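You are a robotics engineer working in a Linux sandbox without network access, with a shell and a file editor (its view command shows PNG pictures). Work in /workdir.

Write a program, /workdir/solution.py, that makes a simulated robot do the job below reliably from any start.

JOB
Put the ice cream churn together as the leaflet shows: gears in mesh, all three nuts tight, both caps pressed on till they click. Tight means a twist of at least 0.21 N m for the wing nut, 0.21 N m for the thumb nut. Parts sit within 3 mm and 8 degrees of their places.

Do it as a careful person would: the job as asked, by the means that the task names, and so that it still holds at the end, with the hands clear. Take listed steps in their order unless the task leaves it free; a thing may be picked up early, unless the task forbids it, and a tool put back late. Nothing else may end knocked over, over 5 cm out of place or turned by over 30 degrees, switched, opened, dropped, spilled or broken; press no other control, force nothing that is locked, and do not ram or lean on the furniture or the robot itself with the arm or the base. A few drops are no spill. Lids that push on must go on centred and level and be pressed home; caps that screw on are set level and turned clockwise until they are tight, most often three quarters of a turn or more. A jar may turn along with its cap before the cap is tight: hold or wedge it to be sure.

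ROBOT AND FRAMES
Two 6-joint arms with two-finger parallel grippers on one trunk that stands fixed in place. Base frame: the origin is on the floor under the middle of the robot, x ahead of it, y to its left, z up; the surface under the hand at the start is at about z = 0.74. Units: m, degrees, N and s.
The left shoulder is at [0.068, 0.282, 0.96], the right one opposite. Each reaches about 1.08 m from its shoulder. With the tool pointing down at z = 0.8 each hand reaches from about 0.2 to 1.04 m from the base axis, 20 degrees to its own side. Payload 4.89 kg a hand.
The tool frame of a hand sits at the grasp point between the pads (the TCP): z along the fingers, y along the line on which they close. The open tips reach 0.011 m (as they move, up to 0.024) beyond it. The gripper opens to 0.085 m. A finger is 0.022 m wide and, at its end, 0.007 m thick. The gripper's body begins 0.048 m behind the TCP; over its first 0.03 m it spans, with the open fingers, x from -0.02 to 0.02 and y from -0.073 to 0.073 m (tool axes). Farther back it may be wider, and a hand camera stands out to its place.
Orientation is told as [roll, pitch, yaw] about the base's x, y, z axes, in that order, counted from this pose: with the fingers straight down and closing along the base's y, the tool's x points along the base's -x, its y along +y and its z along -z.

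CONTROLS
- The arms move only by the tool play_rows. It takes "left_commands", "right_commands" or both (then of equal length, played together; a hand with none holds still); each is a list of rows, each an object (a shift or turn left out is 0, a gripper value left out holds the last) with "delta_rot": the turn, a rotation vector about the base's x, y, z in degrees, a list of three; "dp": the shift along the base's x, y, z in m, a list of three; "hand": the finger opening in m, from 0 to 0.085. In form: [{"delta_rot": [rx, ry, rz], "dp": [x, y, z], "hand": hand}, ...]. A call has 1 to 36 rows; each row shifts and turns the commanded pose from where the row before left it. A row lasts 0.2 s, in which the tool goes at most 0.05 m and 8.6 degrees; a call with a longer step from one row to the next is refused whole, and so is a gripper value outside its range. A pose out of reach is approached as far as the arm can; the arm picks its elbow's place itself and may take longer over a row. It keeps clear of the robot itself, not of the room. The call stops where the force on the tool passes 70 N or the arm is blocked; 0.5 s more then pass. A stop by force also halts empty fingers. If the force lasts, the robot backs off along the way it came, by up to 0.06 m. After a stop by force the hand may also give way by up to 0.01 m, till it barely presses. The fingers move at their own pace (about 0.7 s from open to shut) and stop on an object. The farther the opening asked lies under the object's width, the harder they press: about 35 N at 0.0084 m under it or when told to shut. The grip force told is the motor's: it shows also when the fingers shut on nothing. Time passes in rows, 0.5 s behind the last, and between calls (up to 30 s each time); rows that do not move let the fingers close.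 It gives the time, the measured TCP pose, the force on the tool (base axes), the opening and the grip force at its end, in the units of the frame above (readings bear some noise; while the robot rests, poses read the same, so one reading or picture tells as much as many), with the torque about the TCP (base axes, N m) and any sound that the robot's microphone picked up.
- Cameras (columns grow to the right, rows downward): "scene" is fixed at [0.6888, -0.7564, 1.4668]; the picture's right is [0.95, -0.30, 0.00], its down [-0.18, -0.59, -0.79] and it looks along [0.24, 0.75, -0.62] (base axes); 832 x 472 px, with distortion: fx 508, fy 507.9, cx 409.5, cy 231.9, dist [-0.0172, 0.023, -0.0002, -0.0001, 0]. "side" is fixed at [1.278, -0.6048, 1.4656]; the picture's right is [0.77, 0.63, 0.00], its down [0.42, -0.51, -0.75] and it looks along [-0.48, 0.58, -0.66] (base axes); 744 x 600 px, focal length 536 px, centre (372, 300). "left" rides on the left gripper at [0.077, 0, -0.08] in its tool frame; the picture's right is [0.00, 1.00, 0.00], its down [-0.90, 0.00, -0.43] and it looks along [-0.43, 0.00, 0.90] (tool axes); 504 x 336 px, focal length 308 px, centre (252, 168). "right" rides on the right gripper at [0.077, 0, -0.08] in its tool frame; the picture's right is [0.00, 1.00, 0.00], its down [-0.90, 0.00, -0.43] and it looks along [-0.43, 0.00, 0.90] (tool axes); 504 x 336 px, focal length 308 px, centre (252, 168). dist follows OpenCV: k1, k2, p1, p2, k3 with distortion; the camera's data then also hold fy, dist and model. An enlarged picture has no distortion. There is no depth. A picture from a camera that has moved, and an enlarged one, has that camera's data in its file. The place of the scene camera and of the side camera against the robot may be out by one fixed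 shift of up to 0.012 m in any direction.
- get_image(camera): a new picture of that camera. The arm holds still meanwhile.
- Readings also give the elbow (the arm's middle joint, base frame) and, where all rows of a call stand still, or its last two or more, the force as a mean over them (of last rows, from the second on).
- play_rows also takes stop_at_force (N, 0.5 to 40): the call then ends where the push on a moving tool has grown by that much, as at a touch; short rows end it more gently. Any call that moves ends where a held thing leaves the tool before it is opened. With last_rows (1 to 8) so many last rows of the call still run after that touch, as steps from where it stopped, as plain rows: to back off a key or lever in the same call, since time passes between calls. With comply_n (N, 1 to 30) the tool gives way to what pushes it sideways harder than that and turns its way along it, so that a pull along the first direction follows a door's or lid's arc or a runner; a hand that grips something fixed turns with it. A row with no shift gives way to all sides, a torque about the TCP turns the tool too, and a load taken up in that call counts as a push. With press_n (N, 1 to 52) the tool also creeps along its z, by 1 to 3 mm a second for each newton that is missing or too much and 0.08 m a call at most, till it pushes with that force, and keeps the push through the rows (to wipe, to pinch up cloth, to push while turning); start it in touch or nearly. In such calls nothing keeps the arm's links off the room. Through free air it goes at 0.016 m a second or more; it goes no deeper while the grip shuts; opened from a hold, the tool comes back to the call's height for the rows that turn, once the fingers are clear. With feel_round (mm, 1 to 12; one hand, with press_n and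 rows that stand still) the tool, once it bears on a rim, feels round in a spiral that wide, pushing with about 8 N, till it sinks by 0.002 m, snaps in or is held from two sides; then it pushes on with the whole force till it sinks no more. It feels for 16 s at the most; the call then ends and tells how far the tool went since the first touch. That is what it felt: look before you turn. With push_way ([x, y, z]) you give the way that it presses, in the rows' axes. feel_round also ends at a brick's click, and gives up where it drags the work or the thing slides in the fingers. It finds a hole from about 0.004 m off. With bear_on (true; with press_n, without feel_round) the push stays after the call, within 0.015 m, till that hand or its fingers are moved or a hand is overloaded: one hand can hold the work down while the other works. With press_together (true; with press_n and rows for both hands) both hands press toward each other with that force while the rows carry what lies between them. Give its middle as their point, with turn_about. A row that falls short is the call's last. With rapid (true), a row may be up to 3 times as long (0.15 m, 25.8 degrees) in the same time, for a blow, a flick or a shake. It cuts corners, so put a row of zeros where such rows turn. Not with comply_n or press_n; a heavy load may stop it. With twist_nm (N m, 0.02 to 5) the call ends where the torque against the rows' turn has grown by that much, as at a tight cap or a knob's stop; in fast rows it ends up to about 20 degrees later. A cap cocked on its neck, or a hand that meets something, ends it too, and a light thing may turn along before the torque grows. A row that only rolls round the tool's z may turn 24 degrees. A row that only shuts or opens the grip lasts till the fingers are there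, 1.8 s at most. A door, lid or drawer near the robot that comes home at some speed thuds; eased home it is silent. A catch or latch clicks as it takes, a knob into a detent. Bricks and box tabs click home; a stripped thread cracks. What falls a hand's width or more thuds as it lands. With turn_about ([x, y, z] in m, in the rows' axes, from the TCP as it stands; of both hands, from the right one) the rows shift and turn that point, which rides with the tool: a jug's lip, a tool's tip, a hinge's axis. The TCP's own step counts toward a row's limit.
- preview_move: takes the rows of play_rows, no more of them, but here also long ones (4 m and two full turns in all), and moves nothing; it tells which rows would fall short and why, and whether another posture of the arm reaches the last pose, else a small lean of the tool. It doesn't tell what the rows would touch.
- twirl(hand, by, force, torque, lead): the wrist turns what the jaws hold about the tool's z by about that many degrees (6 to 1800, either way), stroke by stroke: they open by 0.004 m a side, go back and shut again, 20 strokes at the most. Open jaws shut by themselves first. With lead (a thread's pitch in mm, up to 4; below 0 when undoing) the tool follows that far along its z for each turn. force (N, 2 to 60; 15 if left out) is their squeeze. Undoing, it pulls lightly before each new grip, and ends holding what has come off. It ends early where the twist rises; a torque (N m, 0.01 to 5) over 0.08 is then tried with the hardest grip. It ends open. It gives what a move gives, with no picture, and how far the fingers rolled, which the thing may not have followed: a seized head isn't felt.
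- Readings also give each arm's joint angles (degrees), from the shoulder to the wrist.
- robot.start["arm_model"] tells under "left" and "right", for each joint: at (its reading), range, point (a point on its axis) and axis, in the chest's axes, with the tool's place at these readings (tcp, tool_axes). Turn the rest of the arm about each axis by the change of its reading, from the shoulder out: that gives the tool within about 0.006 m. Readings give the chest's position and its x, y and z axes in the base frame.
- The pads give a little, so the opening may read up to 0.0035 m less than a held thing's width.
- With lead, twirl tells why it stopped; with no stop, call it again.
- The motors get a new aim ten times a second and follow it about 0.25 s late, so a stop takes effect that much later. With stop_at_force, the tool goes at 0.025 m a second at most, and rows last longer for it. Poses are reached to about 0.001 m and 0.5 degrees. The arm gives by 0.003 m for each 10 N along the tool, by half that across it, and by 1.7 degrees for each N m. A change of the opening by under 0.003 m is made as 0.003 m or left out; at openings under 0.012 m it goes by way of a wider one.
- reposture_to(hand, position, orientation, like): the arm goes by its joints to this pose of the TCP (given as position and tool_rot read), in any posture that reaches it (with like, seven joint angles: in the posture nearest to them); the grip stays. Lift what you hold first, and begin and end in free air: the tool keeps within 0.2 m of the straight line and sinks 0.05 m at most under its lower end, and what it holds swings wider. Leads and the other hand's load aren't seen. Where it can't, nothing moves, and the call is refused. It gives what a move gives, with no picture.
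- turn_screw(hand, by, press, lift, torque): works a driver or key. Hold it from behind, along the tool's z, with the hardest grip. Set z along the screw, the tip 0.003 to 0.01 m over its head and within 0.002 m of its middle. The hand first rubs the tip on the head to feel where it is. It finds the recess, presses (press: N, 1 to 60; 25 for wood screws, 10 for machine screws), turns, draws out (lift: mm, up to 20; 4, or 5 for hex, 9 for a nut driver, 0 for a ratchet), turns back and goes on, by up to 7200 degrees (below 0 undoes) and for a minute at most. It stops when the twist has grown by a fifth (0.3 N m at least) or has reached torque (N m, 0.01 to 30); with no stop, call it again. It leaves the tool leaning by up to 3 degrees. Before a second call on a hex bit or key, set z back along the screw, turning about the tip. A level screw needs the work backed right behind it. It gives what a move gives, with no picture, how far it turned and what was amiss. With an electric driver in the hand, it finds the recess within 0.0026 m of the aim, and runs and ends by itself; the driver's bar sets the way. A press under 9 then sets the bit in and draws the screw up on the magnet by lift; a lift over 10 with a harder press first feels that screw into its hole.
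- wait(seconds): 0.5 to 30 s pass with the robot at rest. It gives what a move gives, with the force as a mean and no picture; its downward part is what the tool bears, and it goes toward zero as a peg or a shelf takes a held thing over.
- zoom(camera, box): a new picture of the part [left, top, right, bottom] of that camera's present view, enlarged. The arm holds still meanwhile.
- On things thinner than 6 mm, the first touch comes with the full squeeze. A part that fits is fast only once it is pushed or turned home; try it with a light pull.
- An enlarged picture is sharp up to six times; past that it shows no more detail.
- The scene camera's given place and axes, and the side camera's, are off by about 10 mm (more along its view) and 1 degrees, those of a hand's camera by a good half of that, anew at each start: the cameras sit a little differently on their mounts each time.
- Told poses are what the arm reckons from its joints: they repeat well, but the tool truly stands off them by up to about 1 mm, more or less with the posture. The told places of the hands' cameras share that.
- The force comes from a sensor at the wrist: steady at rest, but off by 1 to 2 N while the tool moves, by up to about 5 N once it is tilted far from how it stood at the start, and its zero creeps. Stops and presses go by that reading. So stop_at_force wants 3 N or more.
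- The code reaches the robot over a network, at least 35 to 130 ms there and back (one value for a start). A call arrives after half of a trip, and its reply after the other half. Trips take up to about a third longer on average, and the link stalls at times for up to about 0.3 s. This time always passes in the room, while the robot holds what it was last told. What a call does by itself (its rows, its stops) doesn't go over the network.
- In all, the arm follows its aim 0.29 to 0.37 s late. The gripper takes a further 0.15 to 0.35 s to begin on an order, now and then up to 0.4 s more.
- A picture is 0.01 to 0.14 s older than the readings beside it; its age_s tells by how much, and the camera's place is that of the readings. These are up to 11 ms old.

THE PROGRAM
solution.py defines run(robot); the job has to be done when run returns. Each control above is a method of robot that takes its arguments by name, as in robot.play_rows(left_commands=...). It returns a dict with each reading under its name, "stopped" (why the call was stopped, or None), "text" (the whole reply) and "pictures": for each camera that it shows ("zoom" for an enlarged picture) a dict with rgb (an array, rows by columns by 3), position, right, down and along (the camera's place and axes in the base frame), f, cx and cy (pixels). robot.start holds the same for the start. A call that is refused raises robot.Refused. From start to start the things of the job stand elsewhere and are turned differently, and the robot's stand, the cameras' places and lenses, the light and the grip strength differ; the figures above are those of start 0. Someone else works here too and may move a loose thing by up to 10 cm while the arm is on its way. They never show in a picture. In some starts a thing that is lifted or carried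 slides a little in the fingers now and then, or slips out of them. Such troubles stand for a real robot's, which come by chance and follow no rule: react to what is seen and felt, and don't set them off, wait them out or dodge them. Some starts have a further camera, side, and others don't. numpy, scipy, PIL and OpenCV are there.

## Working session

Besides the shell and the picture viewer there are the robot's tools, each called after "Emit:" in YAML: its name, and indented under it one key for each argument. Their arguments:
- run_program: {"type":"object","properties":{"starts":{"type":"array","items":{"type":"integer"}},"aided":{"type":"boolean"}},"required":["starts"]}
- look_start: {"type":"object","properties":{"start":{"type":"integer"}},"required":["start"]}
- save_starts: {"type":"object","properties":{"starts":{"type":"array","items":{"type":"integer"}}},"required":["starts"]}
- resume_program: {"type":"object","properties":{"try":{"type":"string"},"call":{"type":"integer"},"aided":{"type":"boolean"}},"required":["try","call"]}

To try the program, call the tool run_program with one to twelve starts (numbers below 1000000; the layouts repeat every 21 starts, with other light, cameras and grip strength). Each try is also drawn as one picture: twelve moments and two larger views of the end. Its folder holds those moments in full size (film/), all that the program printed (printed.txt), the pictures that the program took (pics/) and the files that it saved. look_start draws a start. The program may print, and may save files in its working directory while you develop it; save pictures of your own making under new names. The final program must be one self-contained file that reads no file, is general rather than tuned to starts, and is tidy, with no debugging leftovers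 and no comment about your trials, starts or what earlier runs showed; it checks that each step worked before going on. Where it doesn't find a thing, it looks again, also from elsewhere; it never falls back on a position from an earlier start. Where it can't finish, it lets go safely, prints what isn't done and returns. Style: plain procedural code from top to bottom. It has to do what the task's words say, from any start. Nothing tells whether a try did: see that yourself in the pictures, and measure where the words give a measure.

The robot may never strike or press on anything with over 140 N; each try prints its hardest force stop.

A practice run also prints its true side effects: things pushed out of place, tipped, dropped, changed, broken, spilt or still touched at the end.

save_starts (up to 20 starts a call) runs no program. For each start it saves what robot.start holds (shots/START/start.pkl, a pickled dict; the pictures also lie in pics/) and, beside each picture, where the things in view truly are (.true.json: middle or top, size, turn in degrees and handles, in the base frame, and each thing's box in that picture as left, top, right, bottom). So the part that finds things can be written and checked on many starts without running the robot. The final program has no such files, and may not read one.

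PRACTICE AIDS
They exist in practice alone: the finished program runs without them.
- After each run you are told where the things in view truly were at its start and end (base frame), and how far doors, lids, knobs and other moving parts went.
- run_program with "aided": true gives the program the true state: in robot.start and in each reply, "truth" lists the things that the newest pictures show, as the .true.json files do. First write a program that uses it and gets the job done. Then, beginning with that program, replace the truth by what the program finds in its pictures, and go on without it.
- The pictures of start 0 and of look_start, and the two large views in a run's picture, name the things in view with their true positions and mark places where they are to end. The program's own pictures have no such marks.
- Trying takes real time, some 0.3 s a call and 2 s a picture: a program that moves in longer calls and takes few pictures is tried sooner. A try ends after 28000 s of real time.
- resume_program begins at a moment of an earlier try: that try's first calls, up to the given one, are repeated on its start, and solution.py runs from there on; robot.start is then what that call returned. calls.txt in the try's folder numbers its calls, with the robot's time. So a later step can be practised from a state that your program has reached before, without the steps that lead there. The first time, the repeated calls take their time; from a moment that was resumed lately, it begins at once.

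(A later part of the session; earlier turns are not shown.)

```bash
cd /workdir && cat src/60_look.py src/70_handle.py
```

```text
# ---------------------------------------------------------------- looking at parts

BENCH = ((0.615, 1.12), (-0.6, 0.6))
SURVEY = {"left": ((0.68, 0.05, 0), (0.68, 0.36, 0), (0.8, 0.14, 12), (0.8, 0.38, 12)),
          "right": ((0.68, -0.05, 0), (0.68, -0.36, 0), (0.8, -0.14, 12), (0.8, -0.38, 12))}
LOOSE = ("tub", "frame", "stand", "lid", "can", "crank", "small gear", "large gear", "shaft cap", "grip cap", "grip",
         "thumb nut", "wing nut 1", "wing nut 2")
SEEN = 0.33
IN_STAND = {"dasher": (0, 0.029, 0.015), "slat 1": (0.025, -0.029, 0.008), "slat 2": (-0.025, -0.029, 0.008)}


def screened(view, name):
    """The view, told which other things may hide the named part."""
    eye, target = view["camera"][:3, 3], body_of(name).mean(0)
    reach = np.linalg.norm(body_of(name) - target, axis=1).max()
    view["screens"] = [(shape_of(other), place) for other, place in scenery(name).items()
                       if segment_distance(body_of(other), eye, target).min() < reach + 0.01]
    return view


def close_up(hand, name, border=0.012):
    return screened(picture(hand, body_of(name), border), name)


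def share_in_sight(hand, tool, name, middle, radius):
    """How much of a part's outline around the middle the camera would see from that pose of the tool."""
    view = dict(now["lens"][hand], camera=camera_at(hand, tool))
    view["fingers"] = finger_mask(view, tool, 0.085)
    shape, pose = shape_of(name), pose_of(name)
    points, _, _, facing = visible_edges(dict(view, margin=-1e4, screens=[]), shape, pose)
    facing &= np.linalg.norm(apply(pose, points) - middle, axis=1) < radius
    return (visible_edges(screened(view, name), shape, pose)[3] & facing).sum() / (facing.sum() + 0.1)


def viewpoint(hand, name, turn, middle, radius):
    """A free pose of the tool with a clear, steep view of a part's spot, as near that turn of the wrist as may be."""
    cloud, best = cloud_of(scenery()), (np.inf, None)
    options = [(abs(swing) / 300 + tilt / 150 + rise * 1.5, swing, tilt, rise)
               for swing in (0, 30, -30, 60, -60, 90, -90) for tilt in (0, 12, 24) for rise in (0.05, 0.09, 0.15, 0.22)]
    for cost, swing, tilt, rise in sorted(options):
        if best[0] < cost:
            break
        tool = tool_pose(middle, arm_heading(hand, tool_pose(middle)) + turn + swing, tilt)
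        tool = raised(hand, shifted(tool, -rise * tool[:3, 2]), 0.0)
        if reachable(hand, tool) and hand_room(hand, tool, 0.085, cloud) > 0.018:
            cost += 1.2 * (1 - share_in_sight(hand, tool, name, middle, radius)) + gap(tool[:3, 3], middle)
            best = min(best, (cost, tool), key=lambda entry: entry[0])
    if best[1] is None:
        raise Trouble("the " + name + " can't be looked at")
    return best[1]


def look_round(hand, name, turns, features=()):
    """Views of a part from several sides: of all of it, or of its features (x, y, z, radius in mm)."""
    body, views = body_of(name), []
    spots = [(apply(pose_of(name), np.array(feature[:3]) * MM), feature[3] * MM) for feature in features]
    for middle, radius in spots or [(np.append(pose_of(name)[:2, 3], body[:, 2].max()), 1.0)]:
        facing = stretch(hand, now["aim"][hand])[1]
        for turn in sorted(turns, reverse=bool(facing < 0)):
            travel(hand, viewpoint(hand, name, turn, middle, radius), 0.085)
            views.append(screened(picture(hand, [middle], radius), name) if spots else close_up(hand, name))
    return views


def settle(views, name, half, rises=(0.0,), height=0.0005, lean=0.0, turn=10.0):
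    """Fit a part near its known pose. Returns the pose and the share of its outline that was found."""
    shape, symmetry = KINDS[kind_of(name)]
    turn *= bool(symmetry)
    pose, _ = search(views, shape, pose_of(name), half, turn, rises)
    return refine(views, shape, pose, (0.003, 0.003, height, lean, lean, min(turn, 4)))


def confirm(views, name, half, **allowances):
    """Note the part's pose as the views show it; it must be about where it was."""
    pose, support = settle(views, name, half, **allowances)
    if support < SEEN:
        now["refuted"].append((kind_of(name), pose_of(name)[:3, 3]))
        raise Trouble("the " + name + " is not where it was")
    now["parts"][name] = pose


def solve_mount(views, guess):
    """The correction to the camera's told place that makes all views of the gear frame agree."""
    shape = KINDS["frame"][0]
    marks = np.array([[110, 0, 10], [-110, 0, 10], [0, 0, 10], [0, 20, 10], [0, -20, 10]]) * MM
    seen = []
    for view in views:
        pose, _ = search([view], shape, guess, 0.03, 4, rises=span(0.02, 0.01))
        pose, _ = refine([view], shape, pose, (0.005, 0.005, 0.008, 1, 1, 2))
        seen.append(project(view, apply(pose, marks)))

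    def unpack(values):
        return frame(values[:3], values[3:6]), nudged(guess, [*values[6:9], 0, 0, values[9]])

    def misfit(values):
        correction, pose = unpack(values)
        errors = [project(view, apply(pose, marks), view["told"] @ correction) - pixels for view, pixels in zip(views, seen)]
        return np.append(errors, values[8] / 0.003)

    def layout(values):
        correction, pose = unpack(rough + values)
        return [(view, shape, pose, view["told"] @ correction) for view in views]

    loose = np.array([0.003] * 3 + [0.5] * 3 + [0.003] * 3 + [1.0])
    rough = least_squares(misfit, np.zeros(10), loss="soft_l1", x_scale=loose).x
    fine, support = adjust(layout, loose)
    return (*unpack(rough + fine), support)


def calibrate(hand):
    """Find how the hand's camera really sits, and the table's height, by looking at the gear frame and touching it."""
    middle = now["parts"]["frame"][:3, 3] + (-0.03, 0.02 * SIDE[hand], 0.22)
    facing = arm_heading(hand, tool_pose(middle))
    stations = [((0, 0, 0), facing + turn * SIDE[hand], 0) for turn in (-135, -45, 45, 135)]
    stations += [((-0.02, -0.09, 0), 0, 0), ((-0.02, 0.09, 0), 0, 0), ((-0.12, 0, 0), 0, 20), ((0, 0, 0.1), 0, -10)]
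    views = []
    for shift, yaw, tilt in stations:
        travel(hand, raised(hand, tool_pose(middle + shift, yaw, tilt), 0.0), 0.085)
        views.append(picture(hand, body_of("frame"), 0.03))
    correction, pose, support = solve_mount(views, now["parts"]["frame"])
    if support < 0.65:
        raise Trouble("the " + hand + " camera could not be calibrated")
    now["correction"][hand], now["parts"]["frame"], now["table"][hand] = correction, pose, pose[2, 3]
    ends = apply(pose, [(0.085, 0, 0.01), (-0.085, 0, 0.01)])
    rise = touch(hand, "frame", ends[np.argmax(ends[:, 1] * SIDE[hand])], 0.006) - ends[0, 2]
    now["correction"][hand] = inverse(MOUNT) @ frame((0, 0, -rise)) @ MOUNT @ correction
    now["table"][hand] += rise


def free_hands():
    return [hand for hand in SIDE if hand not in now["held"] and not (hand == "left" and "gripper" in now["parts"])]


def nearer_hand(name):
    return max(free_hands(), key=lambda hand: SIDE[hand] * pose_of(name)[1, 3])


def wide_view(hand, tool):
    """Add a wide view from that pose of the tool, or from as far above it as the things there require."""
    cloud = cloud_of(scenery())
    tool = raised(hand, tool, 0.0)
    while hand_room(hand, tool, 0.085, cloud) < 0.02:
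        tool = raised(hand, tool, tool[2, 3] + 0.02)
    travel(hand, tool, 0.085)
    now["views"].append(dict(picture(hand), hand=hand))


def survey(missed=None):
    """Take wide views of the bench, each time from other places, and of the place where a part was missed."""
    sway = np.sin(now["surveys"] * np.array([2.0, 1.3, 0.9])) * (0.03, 0.04, 15)
    now.update(views=[], surveys=now["surveys"] + 1)
    for hand in free_hands():
        for x, y, tilt in SURVEY[hand]:
            wide_view(hand, tool_pose((x + sway[0], y + sway[1], now["table"][hand] + 0.28), sway[2], tilt))
    if missed in now["parts"]:
        hand = nearer_hand(missed)
        middle = np.append(pose_of(missed)[:2, 3], now["table"][hand] + 0.2)
        for turn in (-110, 0, 110):
            wide_view(hand, tool_pose(middle, arm_heading(hand, tool_pose(middle)) + turn))


def spot(name, middle=None, half=None):
    """The likeliest standing place of a part in the wide views, around a point or anywhere, as (score, pose)."""
    others = [(shape_of(other), place) for other, place in scenery(*with_load(name), "gripper").items()]
    for view in now["views"]:
        view.update(screens=others, camera=view["told"] @ now["correction"][view["hand"]])
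    if middle is None:
        middle, half = np.mean(BENCH, 1), np.ptp(BENCH, axis=1) / 2
    start, best = upright(middle[0], middle[1], np.mean(list(now["table"].values()))), (0.0, None)
    for score, pose in candidates(now["views"], *KINDS[kind_of(name)], start, half, others):
        doubts = sum(kind == kind_of(name) and gap(place, pose[:3, 3]) < 0.01 for kind, place in now["refuted"])
        best = max(best, (score * 0.8 ** doubts, pose), key=lambda entry: entry[0])
    return best


def put_in_place(name, pose):
    """Note the pose of a part, and with it of what it carries."""
    if name == "tub":
        pose = upright(*pose[:3, 3], wrap(yaw_of(pose) + 90, 180) - 90)
        for other in with_load(name)[1:]:
            now["parts"][other] = pose @ inverse(now["parts"]["tub"]) @ now["parts"][other]
    if name == "stand":
        now["parts"].update({other: pose @ frame(place) for other, place in IN_STAND.items() if not on_churn(other)})
    now["parts"][name] = pose


def take_stock():
    """Find in the wide views the parts that are not fitted yet: first where they were, else anywhere."""
    names, missing = [name for name in LOOSE if name == "tub" or name not in now["fitted"]], {}
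    for name in names:
        score, pose = spot(name, pose_of(name)[:3, 3], (0.012, 0.012)) if name in now["parts"] else (0.0, None)
        if score > 0.55:
            put_in_place(name, pose)
        elif name != "tub" and name in now["parts"]:
            missing[name] = (on_churn(name), now["parts"].pop(name))
        else:
            missing[name] = (False, now["parts"].get(name))
    for name, (was_placed, former) in missing.items():
        score, pose = spot(name)
        if score > (0.55 if was_placed else 0.3):
            put_in_place(name, pose)
        elif former is not None:
            now["parts"][name] = former


# ---------------------------------------------------------------- taking hold of parts

ALL_ROUND = range(0, 360, 15)
TILTS = (0, 8, 16, 24, 32, 40, 48)


def pad_places(height, turns, along=(0,), across=(0,), slant=0.0):
    """Where the middle between the pads may lie on a part (mm), for these turns of the hand against it."""
    return [frame(turn=(0, 0, turn)) @ frame(np.array([x, y, height]) * MM, (-slant * np.sign(y), 0, 0))
            for turn in turns for x in along for y in across]


# kind: places for the pads, how far below them the finger tips may go, width, room for the open fingers (mm)
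GRIPS = {
    "tub": (pad_places(121, (0, 20, -20, 40, -40, 180, 160, 200, 140, 220), across=(88.5, -88.5), slant=5.6), 15, 11, 29),
    "can": (pad_places(109, ALL_ROUND, across=(46.5, -46.5)), 11, 4, 16),
    "dasher": (pad_places(126, ALL_ROUND), 14, 10, 24),
    "slat": (pad_places(83, (0, 180), along=(0, 3, -3)), 9, 6, 12),
    "lid": (pad_places(18, ALL_ROUND), 6.5, 27.6, 16),
    "frame": (pad_places(6, (0, 180)), 4, 40, 18),
    "wing nut": (pad_places(6, (0, 180)), 3.5, 16, 14),
    "large gear": (pad_places(15, (0, 90, 180, 270)), 4.5, 22, 16),
    "small gear": (pad_places(28, ALL_ROUND), 9, 27.4, 14),
    "crank": (pad_places(6, (0, 180)), 4, 29.7, 14),
    "shaft cap": (pad_places(8, ALL_ROUND), 5, 17.8, 14),
    "grip cap": (pad_places(8, ALL_ROUND), 5, 17.8, 14),
    "thumb nut": (pad_places(10, ALL_ROUND), 6.5, 26.4, 14),
    "grip": (pad_places(27, ALL_ROUND), 9, 23.7, 14),
}
# how far (degrees) a keyed part is turned to and fro where it does not go on at once
TWIDDLE = {"large gear": 5.0, "small gear": 3.0, "crank": 2.0}


def width_of(name):
    return GRIPS[kind_of(name)][2] * MM


def opening_for(name):
    return width_of(name) + GRIPS[kind_of(name)][3] * MM


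def grasps(name, tilt):
    """The poses of the tool, in a part's frame, that hold it with that tilt about the closing line."""
    places, below = GRIPS[kind_of(name)][:2]
    beyond = (below - 11 * abs(np.sin(np.radians(tilt)))) / np.cos(np.radians(tilt))
    tool = tool_pose((0, 0, 0), 0, tilt) @ frame((0, 0, beyond * MM - tip_reach(width_of(name))))
    return [place @ tool for place in places]


def station_cost(hand, tool, opening, cloud, rise, memory):
    """How awkward it is for the hand to be at a pose and to rise from it; infinite if it can't."""
    key = (opening, *np.round(tool[:3].ravel(), 4))
    if key not in memory:
        memory[key] = np.inf
        if reachable(hand, tool) and reachable(hand, shifted(tool, rise * UP)):
            room = min(hand_room(hand, shifted(tool, share * rise * UP), opening, cloud) for share in (0, 0.4, 1))
            if room > 0.0005:
                memory[key] = max(0.0, 1 - room / 0.012) ** 2 * 3 + (stretch(hand, tool)[1] / 150) ** 2 / 2
    return memory[key]


def plan_grasp(hand, name, goals, depth, places):
    """The least awkward way to take the part, lift it straight up, and lower it by depth to one of the goals.

    Returns (cost, tool in the part's frame, goal); the cost is infinite if there is no way."""
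    cloud, memory, best = cloud_of(places), {}, (np.inf, None, None)
    for size in TILTS:
        for tilt in {size, -size} if size / 12 < best[0] else ():
            for grasp in grasps(name, tilt):
                cost = size / 12 + station_cost(hand, pose_of(name) @ grasp, opening_for(name), cloud, 0.025, memory)
                for goal in goals if cost < best[0] else ():
                    total = cost + station_cost(hand, goal @ grasp, width_of(name) + 0.01, cloud, depth, memory)
                    if total < best[0]:
                        best = (total, grasp, goal)
    return best


def equivalents(name, pose):
    """The poses in which the part looks the same."""
    return [pose @ upright(0, 0, 0, turn) for turn in range(0, 360, KINDS[kind_of(name)][1] or 15)]


def shut_on(hand, name):
    if abs(set_jaws(hand, 0.0) - width_of(name)) > 0.003:
        set_jaws(hand, opening_for(name))
        raise Trouble("the hand missed the " + name)


def seize(hand, name, goals, depth):
    """Take hold of a part so that it can be lowered by depth to one of the goals. Returns that goal."""
    confirm(look_round(hand, name, (-70, 70)), name, 0.008)
    cost, grasp, goal = plan_grasp(hand, name, goals, depth, scenery(*with_load(name)))
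    if np.isinf(cost):
        raise Trouble("there is no room to take the " + name)
    height = body_of(name)[:, 2].max() + 0.04
    travel(hand, raised(hand, pose_of(name) @ grasp, height), opening_for(name))
    confirm([close_up(hand, name)], name, 0.004, height=0.0, turn=0.0)
    tool = pose_of(name) @ grasp
    move(hand, raised(hand, tool, height), shifted(tool, 0.025 * UP))
    if go(hand, tool, stop_at_force=8):
        raise Trouble("the hand met something at the " + name)
    trim(hand, tool)
    shut_on(hand, name)
    return goal


def take(hand, name, goals, depth):
    """Pick a part up and note how it sits in the fingers. Returns the goal that it can be lowered to."""
    goal = seize(hand, name, goals, depth)
    view, (shape, symmetry) = close_up(hand, name), KINDS[kind_of(name)]
    pose, _ = refine([view], shape, pose_of(name), (0.001, 0.001, 0, 0, 0, 2 * bool(symmetry)), (8, 6, 4, 3, 2, 1.5, 1.2))
    now["held"][hand] = (name, inverse(now["tool"][hand]) @ pose)
    now["bias"][hand] = slide(hand, view, np.zeros(6))
    move(hand, shifted(now["aim"][hand], 0.025 * UP), step=0.01)
    return goal


def check_grip(hand):
    """Make sure that the fingers still hold the part; if not, it is taken to lie somewhere below."""
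    name = now["held"][hand][0]
    if now["opening"][hand] < width_of(name) - 0.003:
        now["parts"][name] = upright(*pose_of(name)[:2, 3], now["table"][hand])
        del now["held"][hand]
        raise Trouble("the " + name + " has slipped out of the fingers")


def slid(hand, values):
    """The held part's place in the tool's frame after it slid along the pads and turned between them."""
    pads = (0, 0, tip_reach(now["opening"][hand]) - 0.006)
    return nudged(now["held"][hand][1], values, pads)


def slide(hand, view, start):
    """The values for slid(), near the start, that the view shows, and the share of the outline that was found."""
    shape, tool = shape_of(now["held"][hand][0]), now["tool"][hand]
    values, support = adjust(lambda values: [(view, shape, tool @ slid(hand, values + start), view["camera"])],
                             (0.0015, 0.0003, 0.0015, 0.2, 1.5, 0.3), (6, 4, 3, 2, 1.5, 1.2))
    return values + start, support


def likely_slides(hand, view):
    """Values for slid() at which the held part lies well on the view's edges, best first."""
    shape, tool, found = shape_of(now["held"][hand][0]), now["tool"][hand], []
    moves = np.stack(np.meshgrid(span(0.012, 0.0006), 0.0, span(0.015, 0.0006)), -1).reshape(-1, 3)
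    reach = max(2, int(round(0.0006 * view["f"] / 0.12)))
    for pitch in span(24, 1.5):
        total, count = scan(view, shape, tool @ slid(hand, (0, 0, 0, 0, pitch, 0)), moves @ tool[:3, :3].T, reach)
        score = total / np.maximum(count, 0.8 * count.max() + 1)
        found.append((score.max(), np.array([*moves[score.argmax()], 0, pitch, 0])))
    return [values for _, values in sorted(found, key=lambda entry: -entry[0])]


def regard(hand):
    """Look whether the held part has slid in the fingers, and note how it sits now."""
    check_grip(hand)
    name, hold = now["held"][hand]
    view, (bias, clear) = close_up(hand, name), now["bias"][hand]
    values, support = slide(hand, view, bias)
    if support < 0.85 * clear:
        view = close_up(hand, name, 0.022)
        fits = [slide(hand, view, start) for start in [bias, *likely_slides(hand, view)[:6]]]
        values, support = max(fits, key=lambda entry: entry[1])
    if support < 0.55 * clear:
        raise Trouble("the " + name + " sits askew in the fingers")
    tool, (points, _, _, shown) = now["tool"][hand], visible_edges(view, shape_of(name), pose_of(name))
    before, after = (project(view, apply(tool @ slid(hand, state), points[shown])) for state in (bias, values))
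    across = np.sqrt(np.mean(np.sum((after - before) ** 2, 1))) * 0.12 / view["f"]
    if across > 0.0005 or np.linalg.norm((values - bias)[:3]) > 0.0015:
        now["held"][hand] = (name, slid(hand, values - bias))


def tool_for(hand, pose):
    """The tool's pose that puts the held part at the pose."""
    return pose @ inverse(now["held"][hand][1])


def peck(hand, goal, height, phase):
    """Lower the held part to the goal; where it comes down on something too soon, lift it and try again beside that.

    Returns how far above the goal it ended."""
    name, centre, lowest, count = now["held"][hand][0], goal, np.inf, 0
    while count < 20:
        turn = TWIDDLE.get(name, 0.0) * (0, 0, 1, -1, 0, 2, -2)[count % 7]
        trial = nudged(centre, [*(0.00045 * np.sqrt(count) * heading(phase + 137.5 * count)), 0, 0, turn])
        above = tool_for(hand, shifted(trial, min(height, lowest + 0.003) * UP))
        move(hand, raised(hand, now["aim"][hand], above[2, 3]), above)
        trim(hand, above, tries=2)
        touched = go(hand, tool_for(hand, shifted(trial, -0.005 * UP)), stop_at_force=4)
        check_grip(hand)
        if not touched:
            raise Trouble("there is nothing under the " + name)
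        left = pose_of(name)[2, 3] - goal[2, 3]
        if left < 0.002:
            break
        centre, count = (trial, 1) if left < lowest - 0.004 else (centre, count + 1)
        lowest = left
    return left


def lower(hand, goal, depth):
    """Bring the held part over the goal and lower it there."""
    for phase in (0, 70):
        travel(hand, tool_for(hand, shifted(goal, (depth + 0.004) * UP)))
        regard(hand)
        if peck(hand, goal, depth + 0.004, phase) < 0.0035:
            return
    raise Trouble("the " + now["held"][hand][0] + " does not go in")


def loosen(hand, opening):
    """Open the fingers; the part stays where it is."""
    name, pose = now["held"][hand][0], pose_of(now["held"][hand][0])
    now["parts"][name] = upright(*pose[:3, 3], yaw_of(pose))
    del now["held"][hand]
    set_jaws(hand, opening)


def let_go(hand):
    """Open the fingers and take them up, clear of the part."""
    name = now["held"][hand][0]
    loosen(hand, width_of(name) + 0.01)
    move(hand, raised(hand, now["aim"][hand], body_of(name)[:, 2].max() + 0.04))
```

```bash
cd /workdir && cat src/80_steps.py dbg.py mk.sh ed.py
```

```text
# ---------------------------------------------------------------- making room, and drawing the tub within reach

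SITE = (0.72, 0.01)


def site_pose():
    return upright(*SITE, pose_of("tub")[2, 3], -90)


def free_place(hand, name):
    """The nearest place on the bare bench with room all round and off the tub's way."""
    here, places, best = pose_of(name), scenery(name), (np.inf, None)
    for x in np.arange(0.66, 0.92, 0.025):
        for y in SIDE[hand] * np.arange(0.15, 0.56, 0.025):
            for yaw in (0, 90) if SIZES[kind_of(name)] > 0.08 else (yaw_of(here),):
                pose = upright(x, y, now["table"][hand], yaw)
                floor = body_of(name, pose) * (1, 1, 0) + pose[2, 3] * UP
                if (floor[:, 0].min() > BENCH[0][0] + 0.015 and np.abs(floor[:, 1]).max() < BENCH[1][1]
                        and segment_distance(floor, pose_of("tub")[:3, 3], site_pose()[:3, 3]).min() > 0.19):
                    bare, seen = colour_hits(now["views"], "pale", floor).sum(0)
                    cost = gap(pose[:3, 3], here[:3, 3]) + 20 * (0.05 - part_room(name, pose, places)) - bare / (seen + 1)
                    best = min(best, (cost, pose), key=lambda entry: entry[0])
    if best[1] is None:
        raise Trouble("there is no free place for the " + name)
    return best[1]


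def set_aside(name):
    hand = nearer_hand(name) if name != "frame" else "right"
    place = pose_of("stand") @ frame(IN_STAND[name]) if name in IN_STAND else free_place(hand, name)
    lower(hand, take(hand, name, equivalents(name, place), 0.02), 0.018)
    let_go(hand)


def in_the_way(name):
    """Whether a part lies on the tub's way to the site, or could hardly be taken once the churn stands there."""
    start, site = pose_of("tub"), site_pose()
    way = [nudged(start, share * np.append((site - start)[:3, 3], turn_between(start, site))) for share in np.linspace(0, 1, 12)]
    if min(part_room(name, pose_of(name), {"tub": pose}) for pose in way[1:]) < 0.012:
        return True
    places = dict(scenery(name), tub=site, frame=site @ frame((0, 0, 0.15)))
    return (name != "frame" and gap(pose_of(name)[:3, 3], SITE) < 0.22
            and plan_grasp(nearer_hand(name), name, [pose_of(name)], 0.02, places)[0] > 3)


def draw_tub():
    """Slide the tub by its wall to the site, where both hands can work straight above it."""
    hand = min(free_hands(), key=lambda hand: plan_grasp(hand, "tub", [site_pose()], 0.02, scenery(*with_load("tub")))[0])
    seize(hand, "tub", [site_pose()], 0.02)
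    hold = inverse(now["tool"][hand]) @ pose_of("tub")
    stopped = go(hand, site_pose() @ inverse(hold), step=0.01, angle=2, stop_at_force=15)
    put_in_place("tub", now["tool"][hand] @ hold)
    set_jaws(hand, opening_for("tub"))
    move(hand, raised(hand, now["aim"][hand], now["aim"][hand][2, 3] + 0.05))
    if stopped:
        raise Trouble("the tub met something on its way")
    confirm(look_round(hand, "tub", (-70, 70)), "tub", 0.012)


def make_room():
    """Bring the tub to the site, if it is not there, after clearing its way."""
    if gap(pose_of("tub")[:3, 3], SITE) > 0.04 and "large gear" not in now["fitted"]:
        for name in SEATS:
            if name in LOOSE and name in now["parts"] and not on_churn(name) and in_the_way(name):
                set_aside(name)
        draw_tub()


# ---------------------------------------------------------------- fitting the parts

# part: what it sits on, its place there, how far above that it rests until it is screwed or pressed home, how far it is
# lowered into place, and the features (x, y, z, radius) of what it sits on to aim by (all mm); in the leaflet's order
STUDS = ((110, 0, 167, 13), (-110, 0, 167, 13))
SEATS = {
    "can": ("tub", (0, 0, 12.5), 0, 130, ()),
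    "dasher": ("can", (0, 0, 4), 0, 125, ()),
    "slat 1": ("dasher", (32, 0, 12.5), 0, 68, ()),
    "slat 2": ("dasher", (-32, 0, 12.5), 0, 68, ()),
    "lid": ("dasher", (0, 0, 108), 0, 64, ((0, 0, 160, 20),)),
    "frame": ("tub", (0, 0, 150), 0, 39, STUDS),
    "wing nut 1": ("tub", (-110, 0, 160), 6.5, 6, STUDS[1:]),
    "wing nut 2": ("tub", (110, 0, 160), 6.5, 6, STUDS[:1]),
    "large gear": ("dasher", (0, 0, 143.5), 0, 29, ((0, 0, 158, 20),)),
    "small gear": ("frame", (50, 0, 10), 0, 32, ((50, 0, 30, 20),)),
    "shaft cap": ("dasher", (0, 0, 161.8), 1.5, 9, ((0, 0, 166, 13),)),
    "crank": ("small gear", (0, 0, 36.3), 0, 21, ((0, 0, 46, 22),)),
    "thumb nut": ("small gear", (0, 0, 46.3), 5.5, 6, ((0, 0, 52, 13),)),
    "grip": ("crank", (66, 0, 9), 0, 48, ((66, 0, 45, 18),)),
    "grip cap": ("crank", (66, 0, 46), 1.5, 9, ((66, 0, 52, 13),)),
}
CRANK_YAW = -78.0
THREAD_PITCH = 0.001
STROKE_END = 145
TIGHT = 0.21
CAP_HEIGHT = 0.0139
PRESS = 50


def seat_of(name):
    """Where a part is to end, by the known pose of what it sits on."""
    base, place = SEATS[name][:2]
    yaw, churn = yaw_of(pose_of(base)), yaw_of(pose_of("tub"))
    if name == "dasher":
        yaw = churn
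    elif name == "small gear":
        yaw = churn + 11.25 - 1.5 * wrap(yaw_of(pose_of("large gear")) - churn, 15)
    elif name == "crank":
        yaw = churn + CRANK_YAW + wrap(yaw - churn - CRANK_YAW, 90)
    return upright(*apply(pose_of(base), np.array(place) * MM), yaw)


def bring(hand, name):
    """Look at a part's seat, fetch the part and set it there."""
    base, _, rests, depth, features = SEATS[name]
    shows_yaw = len(features) != 1 or base not in ("tub", "dasher")
    confirm(look_round(hand, base, (-100, 0, 100), features), base, 0.004, height=0.001, turn=10.0 * shows_yaw)
    seat = seat_of(name)
    resting = shifted(seat, rests * MM * UP)
    goals = [turned(resting, (0, 0, yaw)) for yaw in ALL_ROUND] if "nut" in name else equivalents(name, resting)
    now["seat"] = seat[:3, 3]
    lower(hand, take(hand, name, goals, depth * MM), depth * MM)


def in_place(hand, name, slack=0.0):
    """Look at a part on the churn. Returns whether it sits level on its seat, at most by slack too high."""
    now["parts"][name] = upright(*now["seat"], yaw_of(pose_of(name)))
    views = look_round(hand, name, (-100, 0, 100))
    pose, support = settle(views, name, 0.004, np.arange(5) * 0.003, 0.002, 2.0, 20.0)
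    if support < SEEN:
        raise Trouble("the " + name + " can't be seen in its place")
    now["parts"][name] = upright(*pose[:3, 3], yaw_of(pose))
    return gap(pose[:3, 3], now["seat"]) < 0.004 and pose[2, 3] < now["seat"][2] + 0.002 + slack and lean_of(pose) < 4


def regrip(hand, name):
    """Grip a nut on its stud anew, with the wrist turned as far back as it goes."""
    tools = [pose_of(name) @ grasp for grasp in grasps(name, 0)]
    tool = min(tools, key=lambda tool: (stretch(hand, tool)[1] + 155) % 360)
    if np.linalg.norm((tool - now["aim"][hand])[:3, 3]) > 0.02:
        travel(hand, shifted(tool, 0.02 * UP), 0.042)
    level = min(tools, key=lambda tool: np.linalg.norm(turn_between(now["aim"][hand], tool)))
    if play(hand, between(hand, now["aim"][hand], level) + between(hand, level, tool, angle=21)):
        raise Trouble("the hand met something at the " + name)
    trim(hand, tool, 0.0005, 2)
    idle = now["torque"][hand][2]
    shut_on(hand, name)
    now["held"][hand] = (name, inverse(tool) @ pose_of(name))
    return idle


def stroke(hand, name, pace):
    """Turn the held nut clockwise as far as the wrist goes, following its thread. Returns whether the twist rose."""
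    nut, cloud, tools = now["aim"][hand] @ now["held"][hand][1], cloud_of(scenery(name)), []
    loose, sweep, angle = max(0.0, nut[2, 3] - now["seat"][2]), STROKE_END - stretch(hand, now["aim"][hand])[1], 0
    while angle < sweep:
        angle += pace if loose - angle / 360 * THREAD_PITCH > 0.0012 else 7
        tool = tool_for(hand, nudged(nut, [0, 0, -min(loose, angle / 360 * THREAD_PITCH), 0, 0, -min(angle, sweep)]))
        if not reachable(hand, tool) or hand_room(hand, tool, width_of(name), cloud) < 0:
            break
        tools.append(tool)
    return bool(tools and play(hand, tools, twist_nm=0.16))


def tighten(hand, idle):
    """Turn the held nut on in small steps, till the twist is well over tight or grows no more. Returns whether it is tight."""
    twists = []
    while len(twists) < 26 and reachable(hand, turned(now["aim"][hand], (0, 0, -1.5))):
        play(hand, [turned(now["aim"][hand], (0, 0, -1.5))] * 2)
        twists.append(now["torque"][hand][2] - idle)
        if len(twists) >= 4 and not 0.3 * TIGHT < np.mean(twists[-4:]) < 1.55 * TIGHT:
            break
        if len(twists) >= 16 and np.mean(twists[-8:]) > 1.25 * TIGHT:
            break
    print('  twists',np.round(twists,2),'idle',round(idle,3))
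    return len(twists) >= 4 and (np.mean(twists[-4:]) > 1.5 * TIGHT or len(twists) >= 16 and np.mean(twists[-8:]) > 1.08 * TIGHT)


def screw_down(hand, name):
    """Turn a nut clockwise, with one new grip after another, until it is tight."""
    idle = [now["torque"][hand][2]]
    for _ in range(22):
        pace = 8 if hand in now["held"] else 20
        if hand not in now["held"]:
            idle.append(regrip(hand, name))
        if stroke(hand, name, pace) and tighten(hand, np.mean(idle)):
            return let_go(hand)
        nut = now["aim"][hand] @ now["held"][hand][1]
        loosen(hand, 0.042)
        now["parts"][name] = upright(*now["seat"][:2], nut[2, 3], yaw_of(nut))
    raise Trouble("the " + name + " does not get tight")


def press_home(hand, name):
    """Press a cap with the shut finger tips, and once more if it does not click."""
    for _ in range(2):
        touch(hand, name, now["seat"] + CAP_HEIGHT * UP, 0.008)
        play(hand, [now["aim"][hand]] * 10, press_n=PRESS)
        clicked = "heard" in now["reply"]["text"]
        move(hand, shifted(now["tool"][hand], 0.03 * UP), step=0.005)
        if clicked:
            break


def steady_crank():
    """Pinch the crank's pin from the side with the left hand, so that the crank stays level and does not turn."""
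    tool = pose_of("crank") @ tool_pose((0.066, 0, 0.028), 180, 65) @ frame((0, 0, -0.012))
    before = shifted(tool, -0.05 * tool[:3, 2])
    move("left", raised("left", shifted(before, (-0.05, 0.15, 0)), 1.05), before, opening=0.03)
    now["parts"]["gripper"] = tool
    if go("left", tool, stop_at_force=6) or abs(set_jaws("left", 0.0) - 0.008) > 0.003:
        release_crank()
        raise Trouble("the hand missed the crank's pin")


def release_crank():
    del now["parts"]["gripper"]
    set_jaws("left", 0.03)
    before = shifted(now["aim"]["left"], -0.06 * now["aim"]["left"][:3, 2])
    move("left", before, raised("left", shifted(before, (-0.05, 0.15, 0)), 1.05))
    park("left")


def fit(name):
    """Bring a part to its seat, make it fast there and check it."""
    make_room()
    if name not in now["parts"]:
        raise Trouble("the " + name + " can't be found")
    hand = "right" if name in ("crank", "thumb nut") else nearer_hand(name)
    if on_churn(name) and not in_place(hand, name, SEATS[name][2] * MM):
        if name == "crank" and "gripper" in now["parts"]:
            release_crank()
        set_aside(name)
    if not on_churn(name):
        bring(hand, name)
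        if name == "crank":
            swing = wrap(yaw_of(pose_of("tub")) + CRANK_YAW - yaw_of(pose_of(name)))
            move(hand, turned(now["aim"][hand], (0, 0, swing), now["seat"]), angle=2)
            steady_crank()
    if "nut" in name:
        screw_down(hand, name)
    if hand in now["held"]:
        let_go(hand)
    if "cap" in name:
        press_home(hand, name)
    if not in_place(hand, name):
        raise Trouble("the " + name + " does not sit in its place")
    now["fitted"].append(name)
    if name == "thumb nut":
        release_crank()


def get_bearings():
    """Find the parts, and calibrate both hands' cameras."""
    survey()
    now["parts"].clear()
    for name in ("tub", "frame"):
        pose = spot(name)[1]
        if pose is None:
            raise Trouble("the " + name + " can't be found")
        put_in_place(name, pose)
    for hand in SIDE:
        calibrate(hand)
    take_stock()


# ---------------------------------------------------------------- the whole job

def put_back(hand):
    """Set the held part down where it was taken from; a nut on its stud stays there."""
    name = now["held"][hand][0]
    set_jaws(hand, 0.0)
    check_grip(hand)
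    if not ("nut" in name and np.linalg.norm(pose_of(name)[:3, 3] - now["seat"]) < 0.008):
        origin = now["parts"][name]
        travel(hand, tool_for(hand, shifted(origin, 0.025 * UP)))
        try:
            regard(hand)
            peck(hand, origin, 0.025, 0)
        except Trouble:
            check_grip(hand)
            go(hand, tool_for(hand, shifted(origin, -0.02 * UP)), stop_at_force=4)
    let_go(hand)


def empty_hands():
    for hand in list(now["held"]):
        try:
            put_back(hand)
        except Trouble as trouble:
            print("Trouble:", trouble)


def refit(name):
    """After trouble with a part: empty the hands, look at the bench anew, and fit the part."""
    empty_hands()
    survey(name)
    take_stock()
    fit(name)


def withdraw():
    empty_hands()
    if "gripper" in now["parts"]:
        release_crank()
    for hand in SIDE:
        park(hand)


def attempt(step, remedy, *names):
    """Do a step, and its remedy a few times over where it fails. Returns whether it got done."""
    for action in [step] + [remedy] * 5:
        try:
            action(*names)
            return True
        except (Trouble, now["robot"].Refused) as trouble:
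            print("Trouble:", trouble)
    return False


def run(robot):
    wake(robot)
    if attempt(get_bearings, get_bearings):
        for name in SEATS:
            if not attempt(fit, refit, name):
                break
    attempt(withdraw, withdraw)
    left = [name for name in SEATS if name not in now["fitted"]]
    print("Not done: " + ", ".join(left) if left else "The churn is put together.")


# ======== development helpers
import pickle, time, base64, zlib
np.set_printoptions(suppress=True,linewidth=200,precision=4)
VIEWS=[]; TRACE=False; LAST=['left']; STATE=None; T0=time.time()
import builtins
LOG=[]
def print(*a):
    if not LOG: LOG.append(open('log.txt','w'))
    builtins.print(*a,file=LOG[0],flush=True)
    if str(a[0]).startswith(('Trouble','Not done','The churn')): builtins.print(*[str(x)[:110] for x in a])
class Counted:
    def __init__(s,r,n=0): s.r=r; s.n=n; s.start=r.start; s.Refused=r.Refused; s.truth=r.start.get('truth')
    def __getattr__(s,k):
        f=getattr(s.r,k)
        def call(**a):
            s.n+=1; r=f(**a)
            if r.get('truth'): s.truth=r['truth']
            if k not in('zoom','get_image'):
                h=a.get('hand') or ('left' if 'left_commands' in a else 'right' if 'right_commands' in a else LAST[0]); LAST[0]=h
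                news=[l for l in extra(r) if l!=r['stopped']]
                if news: print(f'  #{s.n} NEWS',k,news)
                opts={x:y for x,y in a.items() if not x.endswith('commands')}
                if r.get('stopped') or TRACE or set(opts)-{'stop_at_force','twist_nm'}: print(f'  #{s.n}',k[:5],opts,line_of(r,h))
            return r
        return call
def line_of(r,h):
    return ' '.join(map(str,[h[0],r.get('t'),r[h+'_position'],r[h+'_tool_rot'],'F',r[h+'_contact_force'],'T',r[h+'_ft_torque'],'op',r[h+'_opening'],r[h+'_gripper_force'],(r['stopped'] or '').split('hand): ')[-1][:90 if 'changed by as much' not in (r['stopped'] or '') else 9]]))
def keep(tag,hand,v,**k):
    d={a:b for a,b in v.items() if a not in ('image','maps','screens','fingers')}
    d.update(screens=[],tag=tag,hand=hand,tools=dict(now['tool']),openings=dict(now['opening']),parts=scenery(),held=dict(now['held']),call=now['robot'].n,**k); VIEWS.append(d); return v
def dump(): pickle.dump(VIEWS,open('views.pkl','wb'))
def extra(r):
    return [l for l in r['text'].split('\n') if not l.startswith(('t:','left_','right_','chest','left joints','right joints'))]
def brief(h,tag=''): print(tag,line_of(now['reply'],h))
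def show(P,ref=None):
    if ref is not None: P=inverse(ref)@P
    l=np.cross(UP,P[:3,2]); return f'{(P[:3,3]*1e3).round(1)} yaw {yaw_of(P):.1f} lean {np.degrees(l[:2]).round(1)}'
def checkpoint(tag):
    print('CHECK',tag,'call',now['robot'].n,'t',now['reply'].get('t'),f'real {time.time()-T0:.0f}')
    st={k:v for k,v in now.items() if k not in('robot','reply')}; st['views']=[]
    pickle.dump((now['robot'].n,st),open(f'state_{tag.replace(" ","_")}.pkl','wb'))
def tr(*names):
    r=now['robot'].get_image(camera='scene')
    for t in r.get('truth',[]):
        if t['name'] in names: print('   truth',t['name'],t['centre'],t['foot_top_z'],t['tilt'],t['yaw'])
_wake=wake
def wake(robot):
    if STATE:
        n,st=pickle.loads(zlib.decompress(base64.b64decode(STATE))); now.clear(); now.update(st); now['robot']=Counted(robot,n); now['reply']=robot.start
    else: _wake(Counted(robot))
def near_hand(v): return min(SIDE,key=lambda h:gap(now['tool'][h][:3,3],v['camera'][:3,3]))
_settle=settle
def settle(views,name,half,*a,**k):
    p,s=_settle(views,name,half,*a,**k); print(f'  #{now["robot"].n} settle{len(views)} {name} {s:.2f}',show(p),'moved',((p-pose_of(name))[:3,3]*1e3).round(1),round(wrap(yaw_of(p)-yaw_of(pose_of(name))),1))
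    for v in views: keep('settle '+name,near_hand(v),v,name=name,pose=p)
    return p,s
_slide=slide
def slide(hand,view,*a):
    v,s=_slide(hand,view,*a); name=now['held'][hand][0]
    print(f'  #{now["robot"].n} slide {name} {s:.2f}',(v[:3]*1e3).round(2),v[3:].round(2),'op',now['opening'][hand]); keep('slide '+name,hand,view,name=name,pose=now['tool'][hand]@slid(hand,v))
    if not a[0].any(): truth(name,'take')
    return v,s
TN={'churn tub':'tub','cream can':'can','scraper slat':'slat','can lid':'lid','gear frame':'frame','crank arm':'crank','crank grip':'grip'}
def truth(name,tag):
    T=[t for t in now['robot'].truth or [] if TN.get(t['name'],t['name'])==kind_of(name)]
    if not T or name not in now['parts']: return
    P=pose_of(name); t=min(T,key=lambda t:gap(t['centre'],P[:3,3])); b=body_of(name,np.eye(4)); mid=apply(P,(b.min(0)+b.max(0))/2)
    print(f'   TRUTH {tag} {name} off',((np.array(t['centre'])-mid)*1e3).round(1),'tilt',t.get('tilt'),'yaw',t.get('yaw'),'est',show(P))
_regard=regard
def regard(hand):
    name,hold=now['held'][hand]
    try: _regard(hand)
    finally:
        if hand in now['held']:
            if now['held'][hand][1] is not hold: print('  SLID',name,show(now['held'][hand][1],hold))
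            truth(name,'regard')
_take=take
def take(hand,name,*a):
    g=_take(hand,name,*a); print(f'  #{now["robot"].n} took',name,hand,'tilt',round(180-lean_of(now['tool'][hand])),'roll',round(stretch(hand,now['tool'][hand])[1]),'op',now['opening'][hand],'N',now['reply'][hand+'_gripper_force']); return g
_peck=peck
def peck(hand,goal,*a):
    n=now['robot'].n; r=_peck(hand,goal,*a); print('  pecked',now['held'][hand][0],show(pose_of(now['held'][hand][0]),goal),'calls',now['robot'].n-n); return r
_spot=spot
def spot(name,*a):
    s,p=_spot(name,*a); print('  spot',name,len(a),round(s,2),None if p is None else [*(p[:2,3]*1e3).round().astype(int).tolist(),round(yaw_of(p))]); return s,p
_calibrate=calibrate
def calibrate(h):
    _calibrate(h); print('  calib',h,show(now['correction'][h]),'table',round(now['table'][h]*1e3,2),'seen',round(now['parts']['frame'][2,3]*1e3,2))
_survey=survey
def survey(*a):
    _survey(*a)
    for v in now['views']: keep('survey',v['hand'],v)
    for t in (now['robot'].get_image(camera='scene').get('truth') or []) if a and now['robot'].truth else []:
        print('   truth',t['name'],t['centre'],t['tilt'],t['yaw'])
_get_bearings=get_bearings
def get_bearings():
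    if not STATE: _get_bearings(); checkpoint('found')
_fit=fit
def fit(name):
    if name in now['fitted']: return
    _fit(name); print('  fitted',name,show(pose_of(name),pose_of('tub'))); truth(name,'fitted'); checkpoint(name)
    if name==STOP_AFTER: raise SystemExit
_run=run; STOP_AFTER=None
def run(robot):
    try: _run(robot)
    except SystemExit: pass
    finally: dump()
#!/bin/bash
# usage: mk.sh exp.py [state.pkl] -> dev solution
cd /workdir; cat src/*.py dbg.py "$1" > solution.py
if [ -n "$2" ]; then python3 -c "
import sys,base64,zlib,pickle
b=open('$2','rb').read(); open('solution.py','a').write('\nSTATE=%r\n'%base64.b64encode(zlib.compress(b))); print('resume at call',pickle.loads(b)[0])"; fi
python3 -m py_compile solution.py
def sub(p,*pairs):
    s=open(p).read()
    for a,b in pairs:
        assert s.count(a)==1,(p,a,s.count(a)); s=s.replace(a,b)
    open(p,'w').write(s)
def func(p,name,new):
    import re
    s=open(p).read(); a=s.index('def '+name+'('); m=re.search(r'\n\n\n(?=\S)|\Z',s[a:]); b=a+m.start()
    s=s[:a]+new.strip('\n')+(s[b:] if s[b:] else '\n'); open(p,'w').write(s)
```

```bash
cd /workdir && cat dev.py see.py t10.py; ls runs | tail -12; ls runs/030_start8; nproc; free -m
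```

```text
import glob,pickle,sys,time
for _f in sorted(glob.glob('src/*.py')):
    try: exec(open(_f).read())
    except FileNotFoundError: pass
np.set_printoptions(suppress=True,linewidth=160,precision=3)
def toolpose(d):
    T=np.eye(4); T[:3,:3]=Rotation.from_euler('xyz',d['rot'],degrees=True).as_matrix()@np.diag([-1.,1,-1]); T[:3,3]=d['pos']; return T
def draw(view,items,sc=1,camera=None):
    im=cv2.resize(view['rgb'][:,:,::-1].copy(),None,fx=sc,fy=sc,interpolation=cv2.INTER_CUBIC)
    for shape,pose in items:
        _,px,n,sh=visible_edges(view,shape,pose,camera)
        for p in px[sh]:
            cv2.circle(im,tuple((((p+.5)*sc-.5)*16).astype(int)),14,(255,0,255),-1,cv2.LINE_AA,4)
    return im
def sheet(ims,cols,name='v/a.png'):
    h=max(i.shape[0] for i in ims); w=max(i.shape[1] for i in ims); rows=(len(ims)+cols-1)//cols
    M=np.zeros((rows*h,cols*w,3),np.uint8)
    for k,i in enumerate(ims):
        r,c=divmod(k,cols); M[r*h:r*h+i.shape[0],c*w:c*w+i.shape[1]]=i
    cv2.imwrite(name,M)

now['shoulder']={'left':np.array([.06,.42,.96]),'right':np.array([.06,-.42,.96])}
def thaw(d):
    v=dict(d); v['image']=cv2.GaussianBlur(np.log(v['rgb'].astype(np.float32)+40),(0,0),0.8)
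    v['size']=v['rgb'].shape[1::-1]
    if 'fingers' not in v: v['fingers']=finger_mask(v,v['tool'],v['opening'])
    return v
def load(f): return [thaw(d) for d in pickle.load(open(f,'rb'))]
def measure(fn,dims,V,pose,loose=1.0,fixed=(),spreads=(7,5,4,3,2,1.5,1.2,1.2),pl=(.002,.002,.0003,1e-6,1e-6,2)):
    names=[k for k in dims if k not in fixed]; n=len(names)
    L=np.array([loose]*n+list(pl)+[.0002]*(2*len(V)))
    def lay(y):
        d=dict(dims); d.update({k:dims[k]+y[i] for i,k in enumerate(names)})
        sh=fn(**d); P=nudged(pose,y[n:n+6])
        return d,sh,[shifted(P,[y[n+6+2*i],y[n+7+2*i],0]) for i in range(len(V))],P
    y=np.zeros(len(L))
    for sp in spreads:
        d,sh,Ps,_=lay(y); A=[]
        for v,P in zip(V,Ps):
            pts,px,nr,shown=visible_edges(v,sh,P); o,st=nearest_edges(v,px,nr,sp); A.append((shown,nr,px+o[:,None]*nr,st))
        def mis(y):
            d,sh,Ps,_=lay(y); out=[]
            for v,P,(shown,nr,px,st) in zip(V,Ps,A):
                pts,_=outline(sh,apply(inverse(P),v['camera'][:3,3])); out.append(((project(v,apply(P,pts))-px)*nr).sum(1)[shown])
            return np.concatenate(out)
        st=np.concatenate([a[3][a[0]] for a in A]); e=mis(y); J=np.column_stack([(mis(y+s*1e-3)-e)*1e3 for s in np.diag(L)])
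        tr=st**2/(st**2+.03**2); s=np.zeros(len(L))
        for _ in range(5):
            w=tr/(1+((e+J@s)/(.5*sp))**2)/4
            s=-np.linalg.solve((J.T*w)@J+np.eye(len(L)),(J.T*w)@e+y/L)
        y=y+s*L
    d,sh,Ps,P=lay(y)
    print({k:round(float(v),2) for k,v in d.items()},'pose',(P[:3,3]*1e3).round(1),round(yaw_of(P),1),'sup',round(float(np.mean(tr*(abs(e+J@s)<1.2))),2))
    return d,sh,Ps,P
TN={'churn tub':'tub','cream can':'can','scraper slat':'slat','can lid':'lid','gear frame':'frame','crank arm':'crank','crank grip':'grip'}
def true_parts(things):
    out=[]
    for t in things:
        k=TN.get(t['name'],t['name']); c=np.array(t['centre']); P=upright(c[0],c[1],t['foot_top_z'][0],t['yaw'])
        if k=='crank': P=P@frame((-.0305,0,0))
        out.append((k,P))
        if k=='dasher' and c[2]<0.842 and c[1]>0.2: out.append(('stand',P@frame((0,-.029,-.015))))
    return out
# see.py run [tagprefix] [cols] [scale] [index slice]
from dev import *
run=sorted(glob.glob(f'runs/{sys.argv[1]}*'))[-1]; D=load(run+'/views.pkl'); pre=tuple(sys.argv[2].split(',')) if len(sys.argv)>2 else ('',)
D=[d for d in D if d['tag'].startswith(pre)]
if len(sys.argv)>5: D=eval('D['+sys.argv[5]+']') if ':' in sys.argv[5] else [D[int(i)] for i in sys.argv[5].split(',')]
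ims=[]; sc=float(sys.argv[4]) if len(sys.argv)>4 else 1
for d in D:
    it=[(shape_of(d['name']),d['pose'])] if 'pose' in d else []
    if it: d['screens']=[(shape_of(n),p) for n,p in d['parts'].items() if n!=d['name']]
    im=draw(d,it,sc); cv2.putText(im,f"{d['call']} {d['tag']}",(3,12),0,.45,(0,255,255)); ims.append(im)
sheet(ims,int(sys.argv[3]) if len(sys.argv)>3 else 3)
# replay take_stock of a run's first survey
from dev import *
def restore(run,tag='found'):
    n,st=pickle.load(open(f'{run}/state_{tag}.pkl','rb')); now.update(st)
if __name__=='__main__':
    run=sorted(glob.glob(f'runs/{sys.argv[1]}*'))[-1]; D=load(run+'/views.pkl'); restore(run)
    now['views']=[d for d in D if d['tag']=='survey'][:8]; name=sys.argv[2]
    del now['parts'][name]
    others = [(shape_of(other), place) for other, place in scenery(name).items()]
    for view in now["views"]: view.update(screens=others, camera=view["told"] @ now["correction"][view["hand"]])
    C=candidates(now['views'],*KINDS[kind_of(name)],upright(*np.mean(BENCH,1),.74),np.ptp(BENCH,axis=1)/2,others,8)
    for s,p in C: print(round(s,2),(p[:2,3]*1e3).round(),round(yaw_of(p)))
    sheet([draw(v,[(shape_of(name),p) for s,p in C]) for v in now['views']],3)
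028_start0
029_start1
029_start2
029_start3
030_start10
030_start11
030_start4
030_start5
030_start6
030_start7
030_start8
030_start9
calls.txt
film
film.png
log.txt
pics
printed.txt
solution.py
state_can.pkl
state_dasher.pkl
state_found.pkl
state_slat_1.pkl
views.pkl
2
               total        used        free      shared  buff/cache   available
Mem:            3984         283        3785          13          79        3701
Swap:              0           0           0
```

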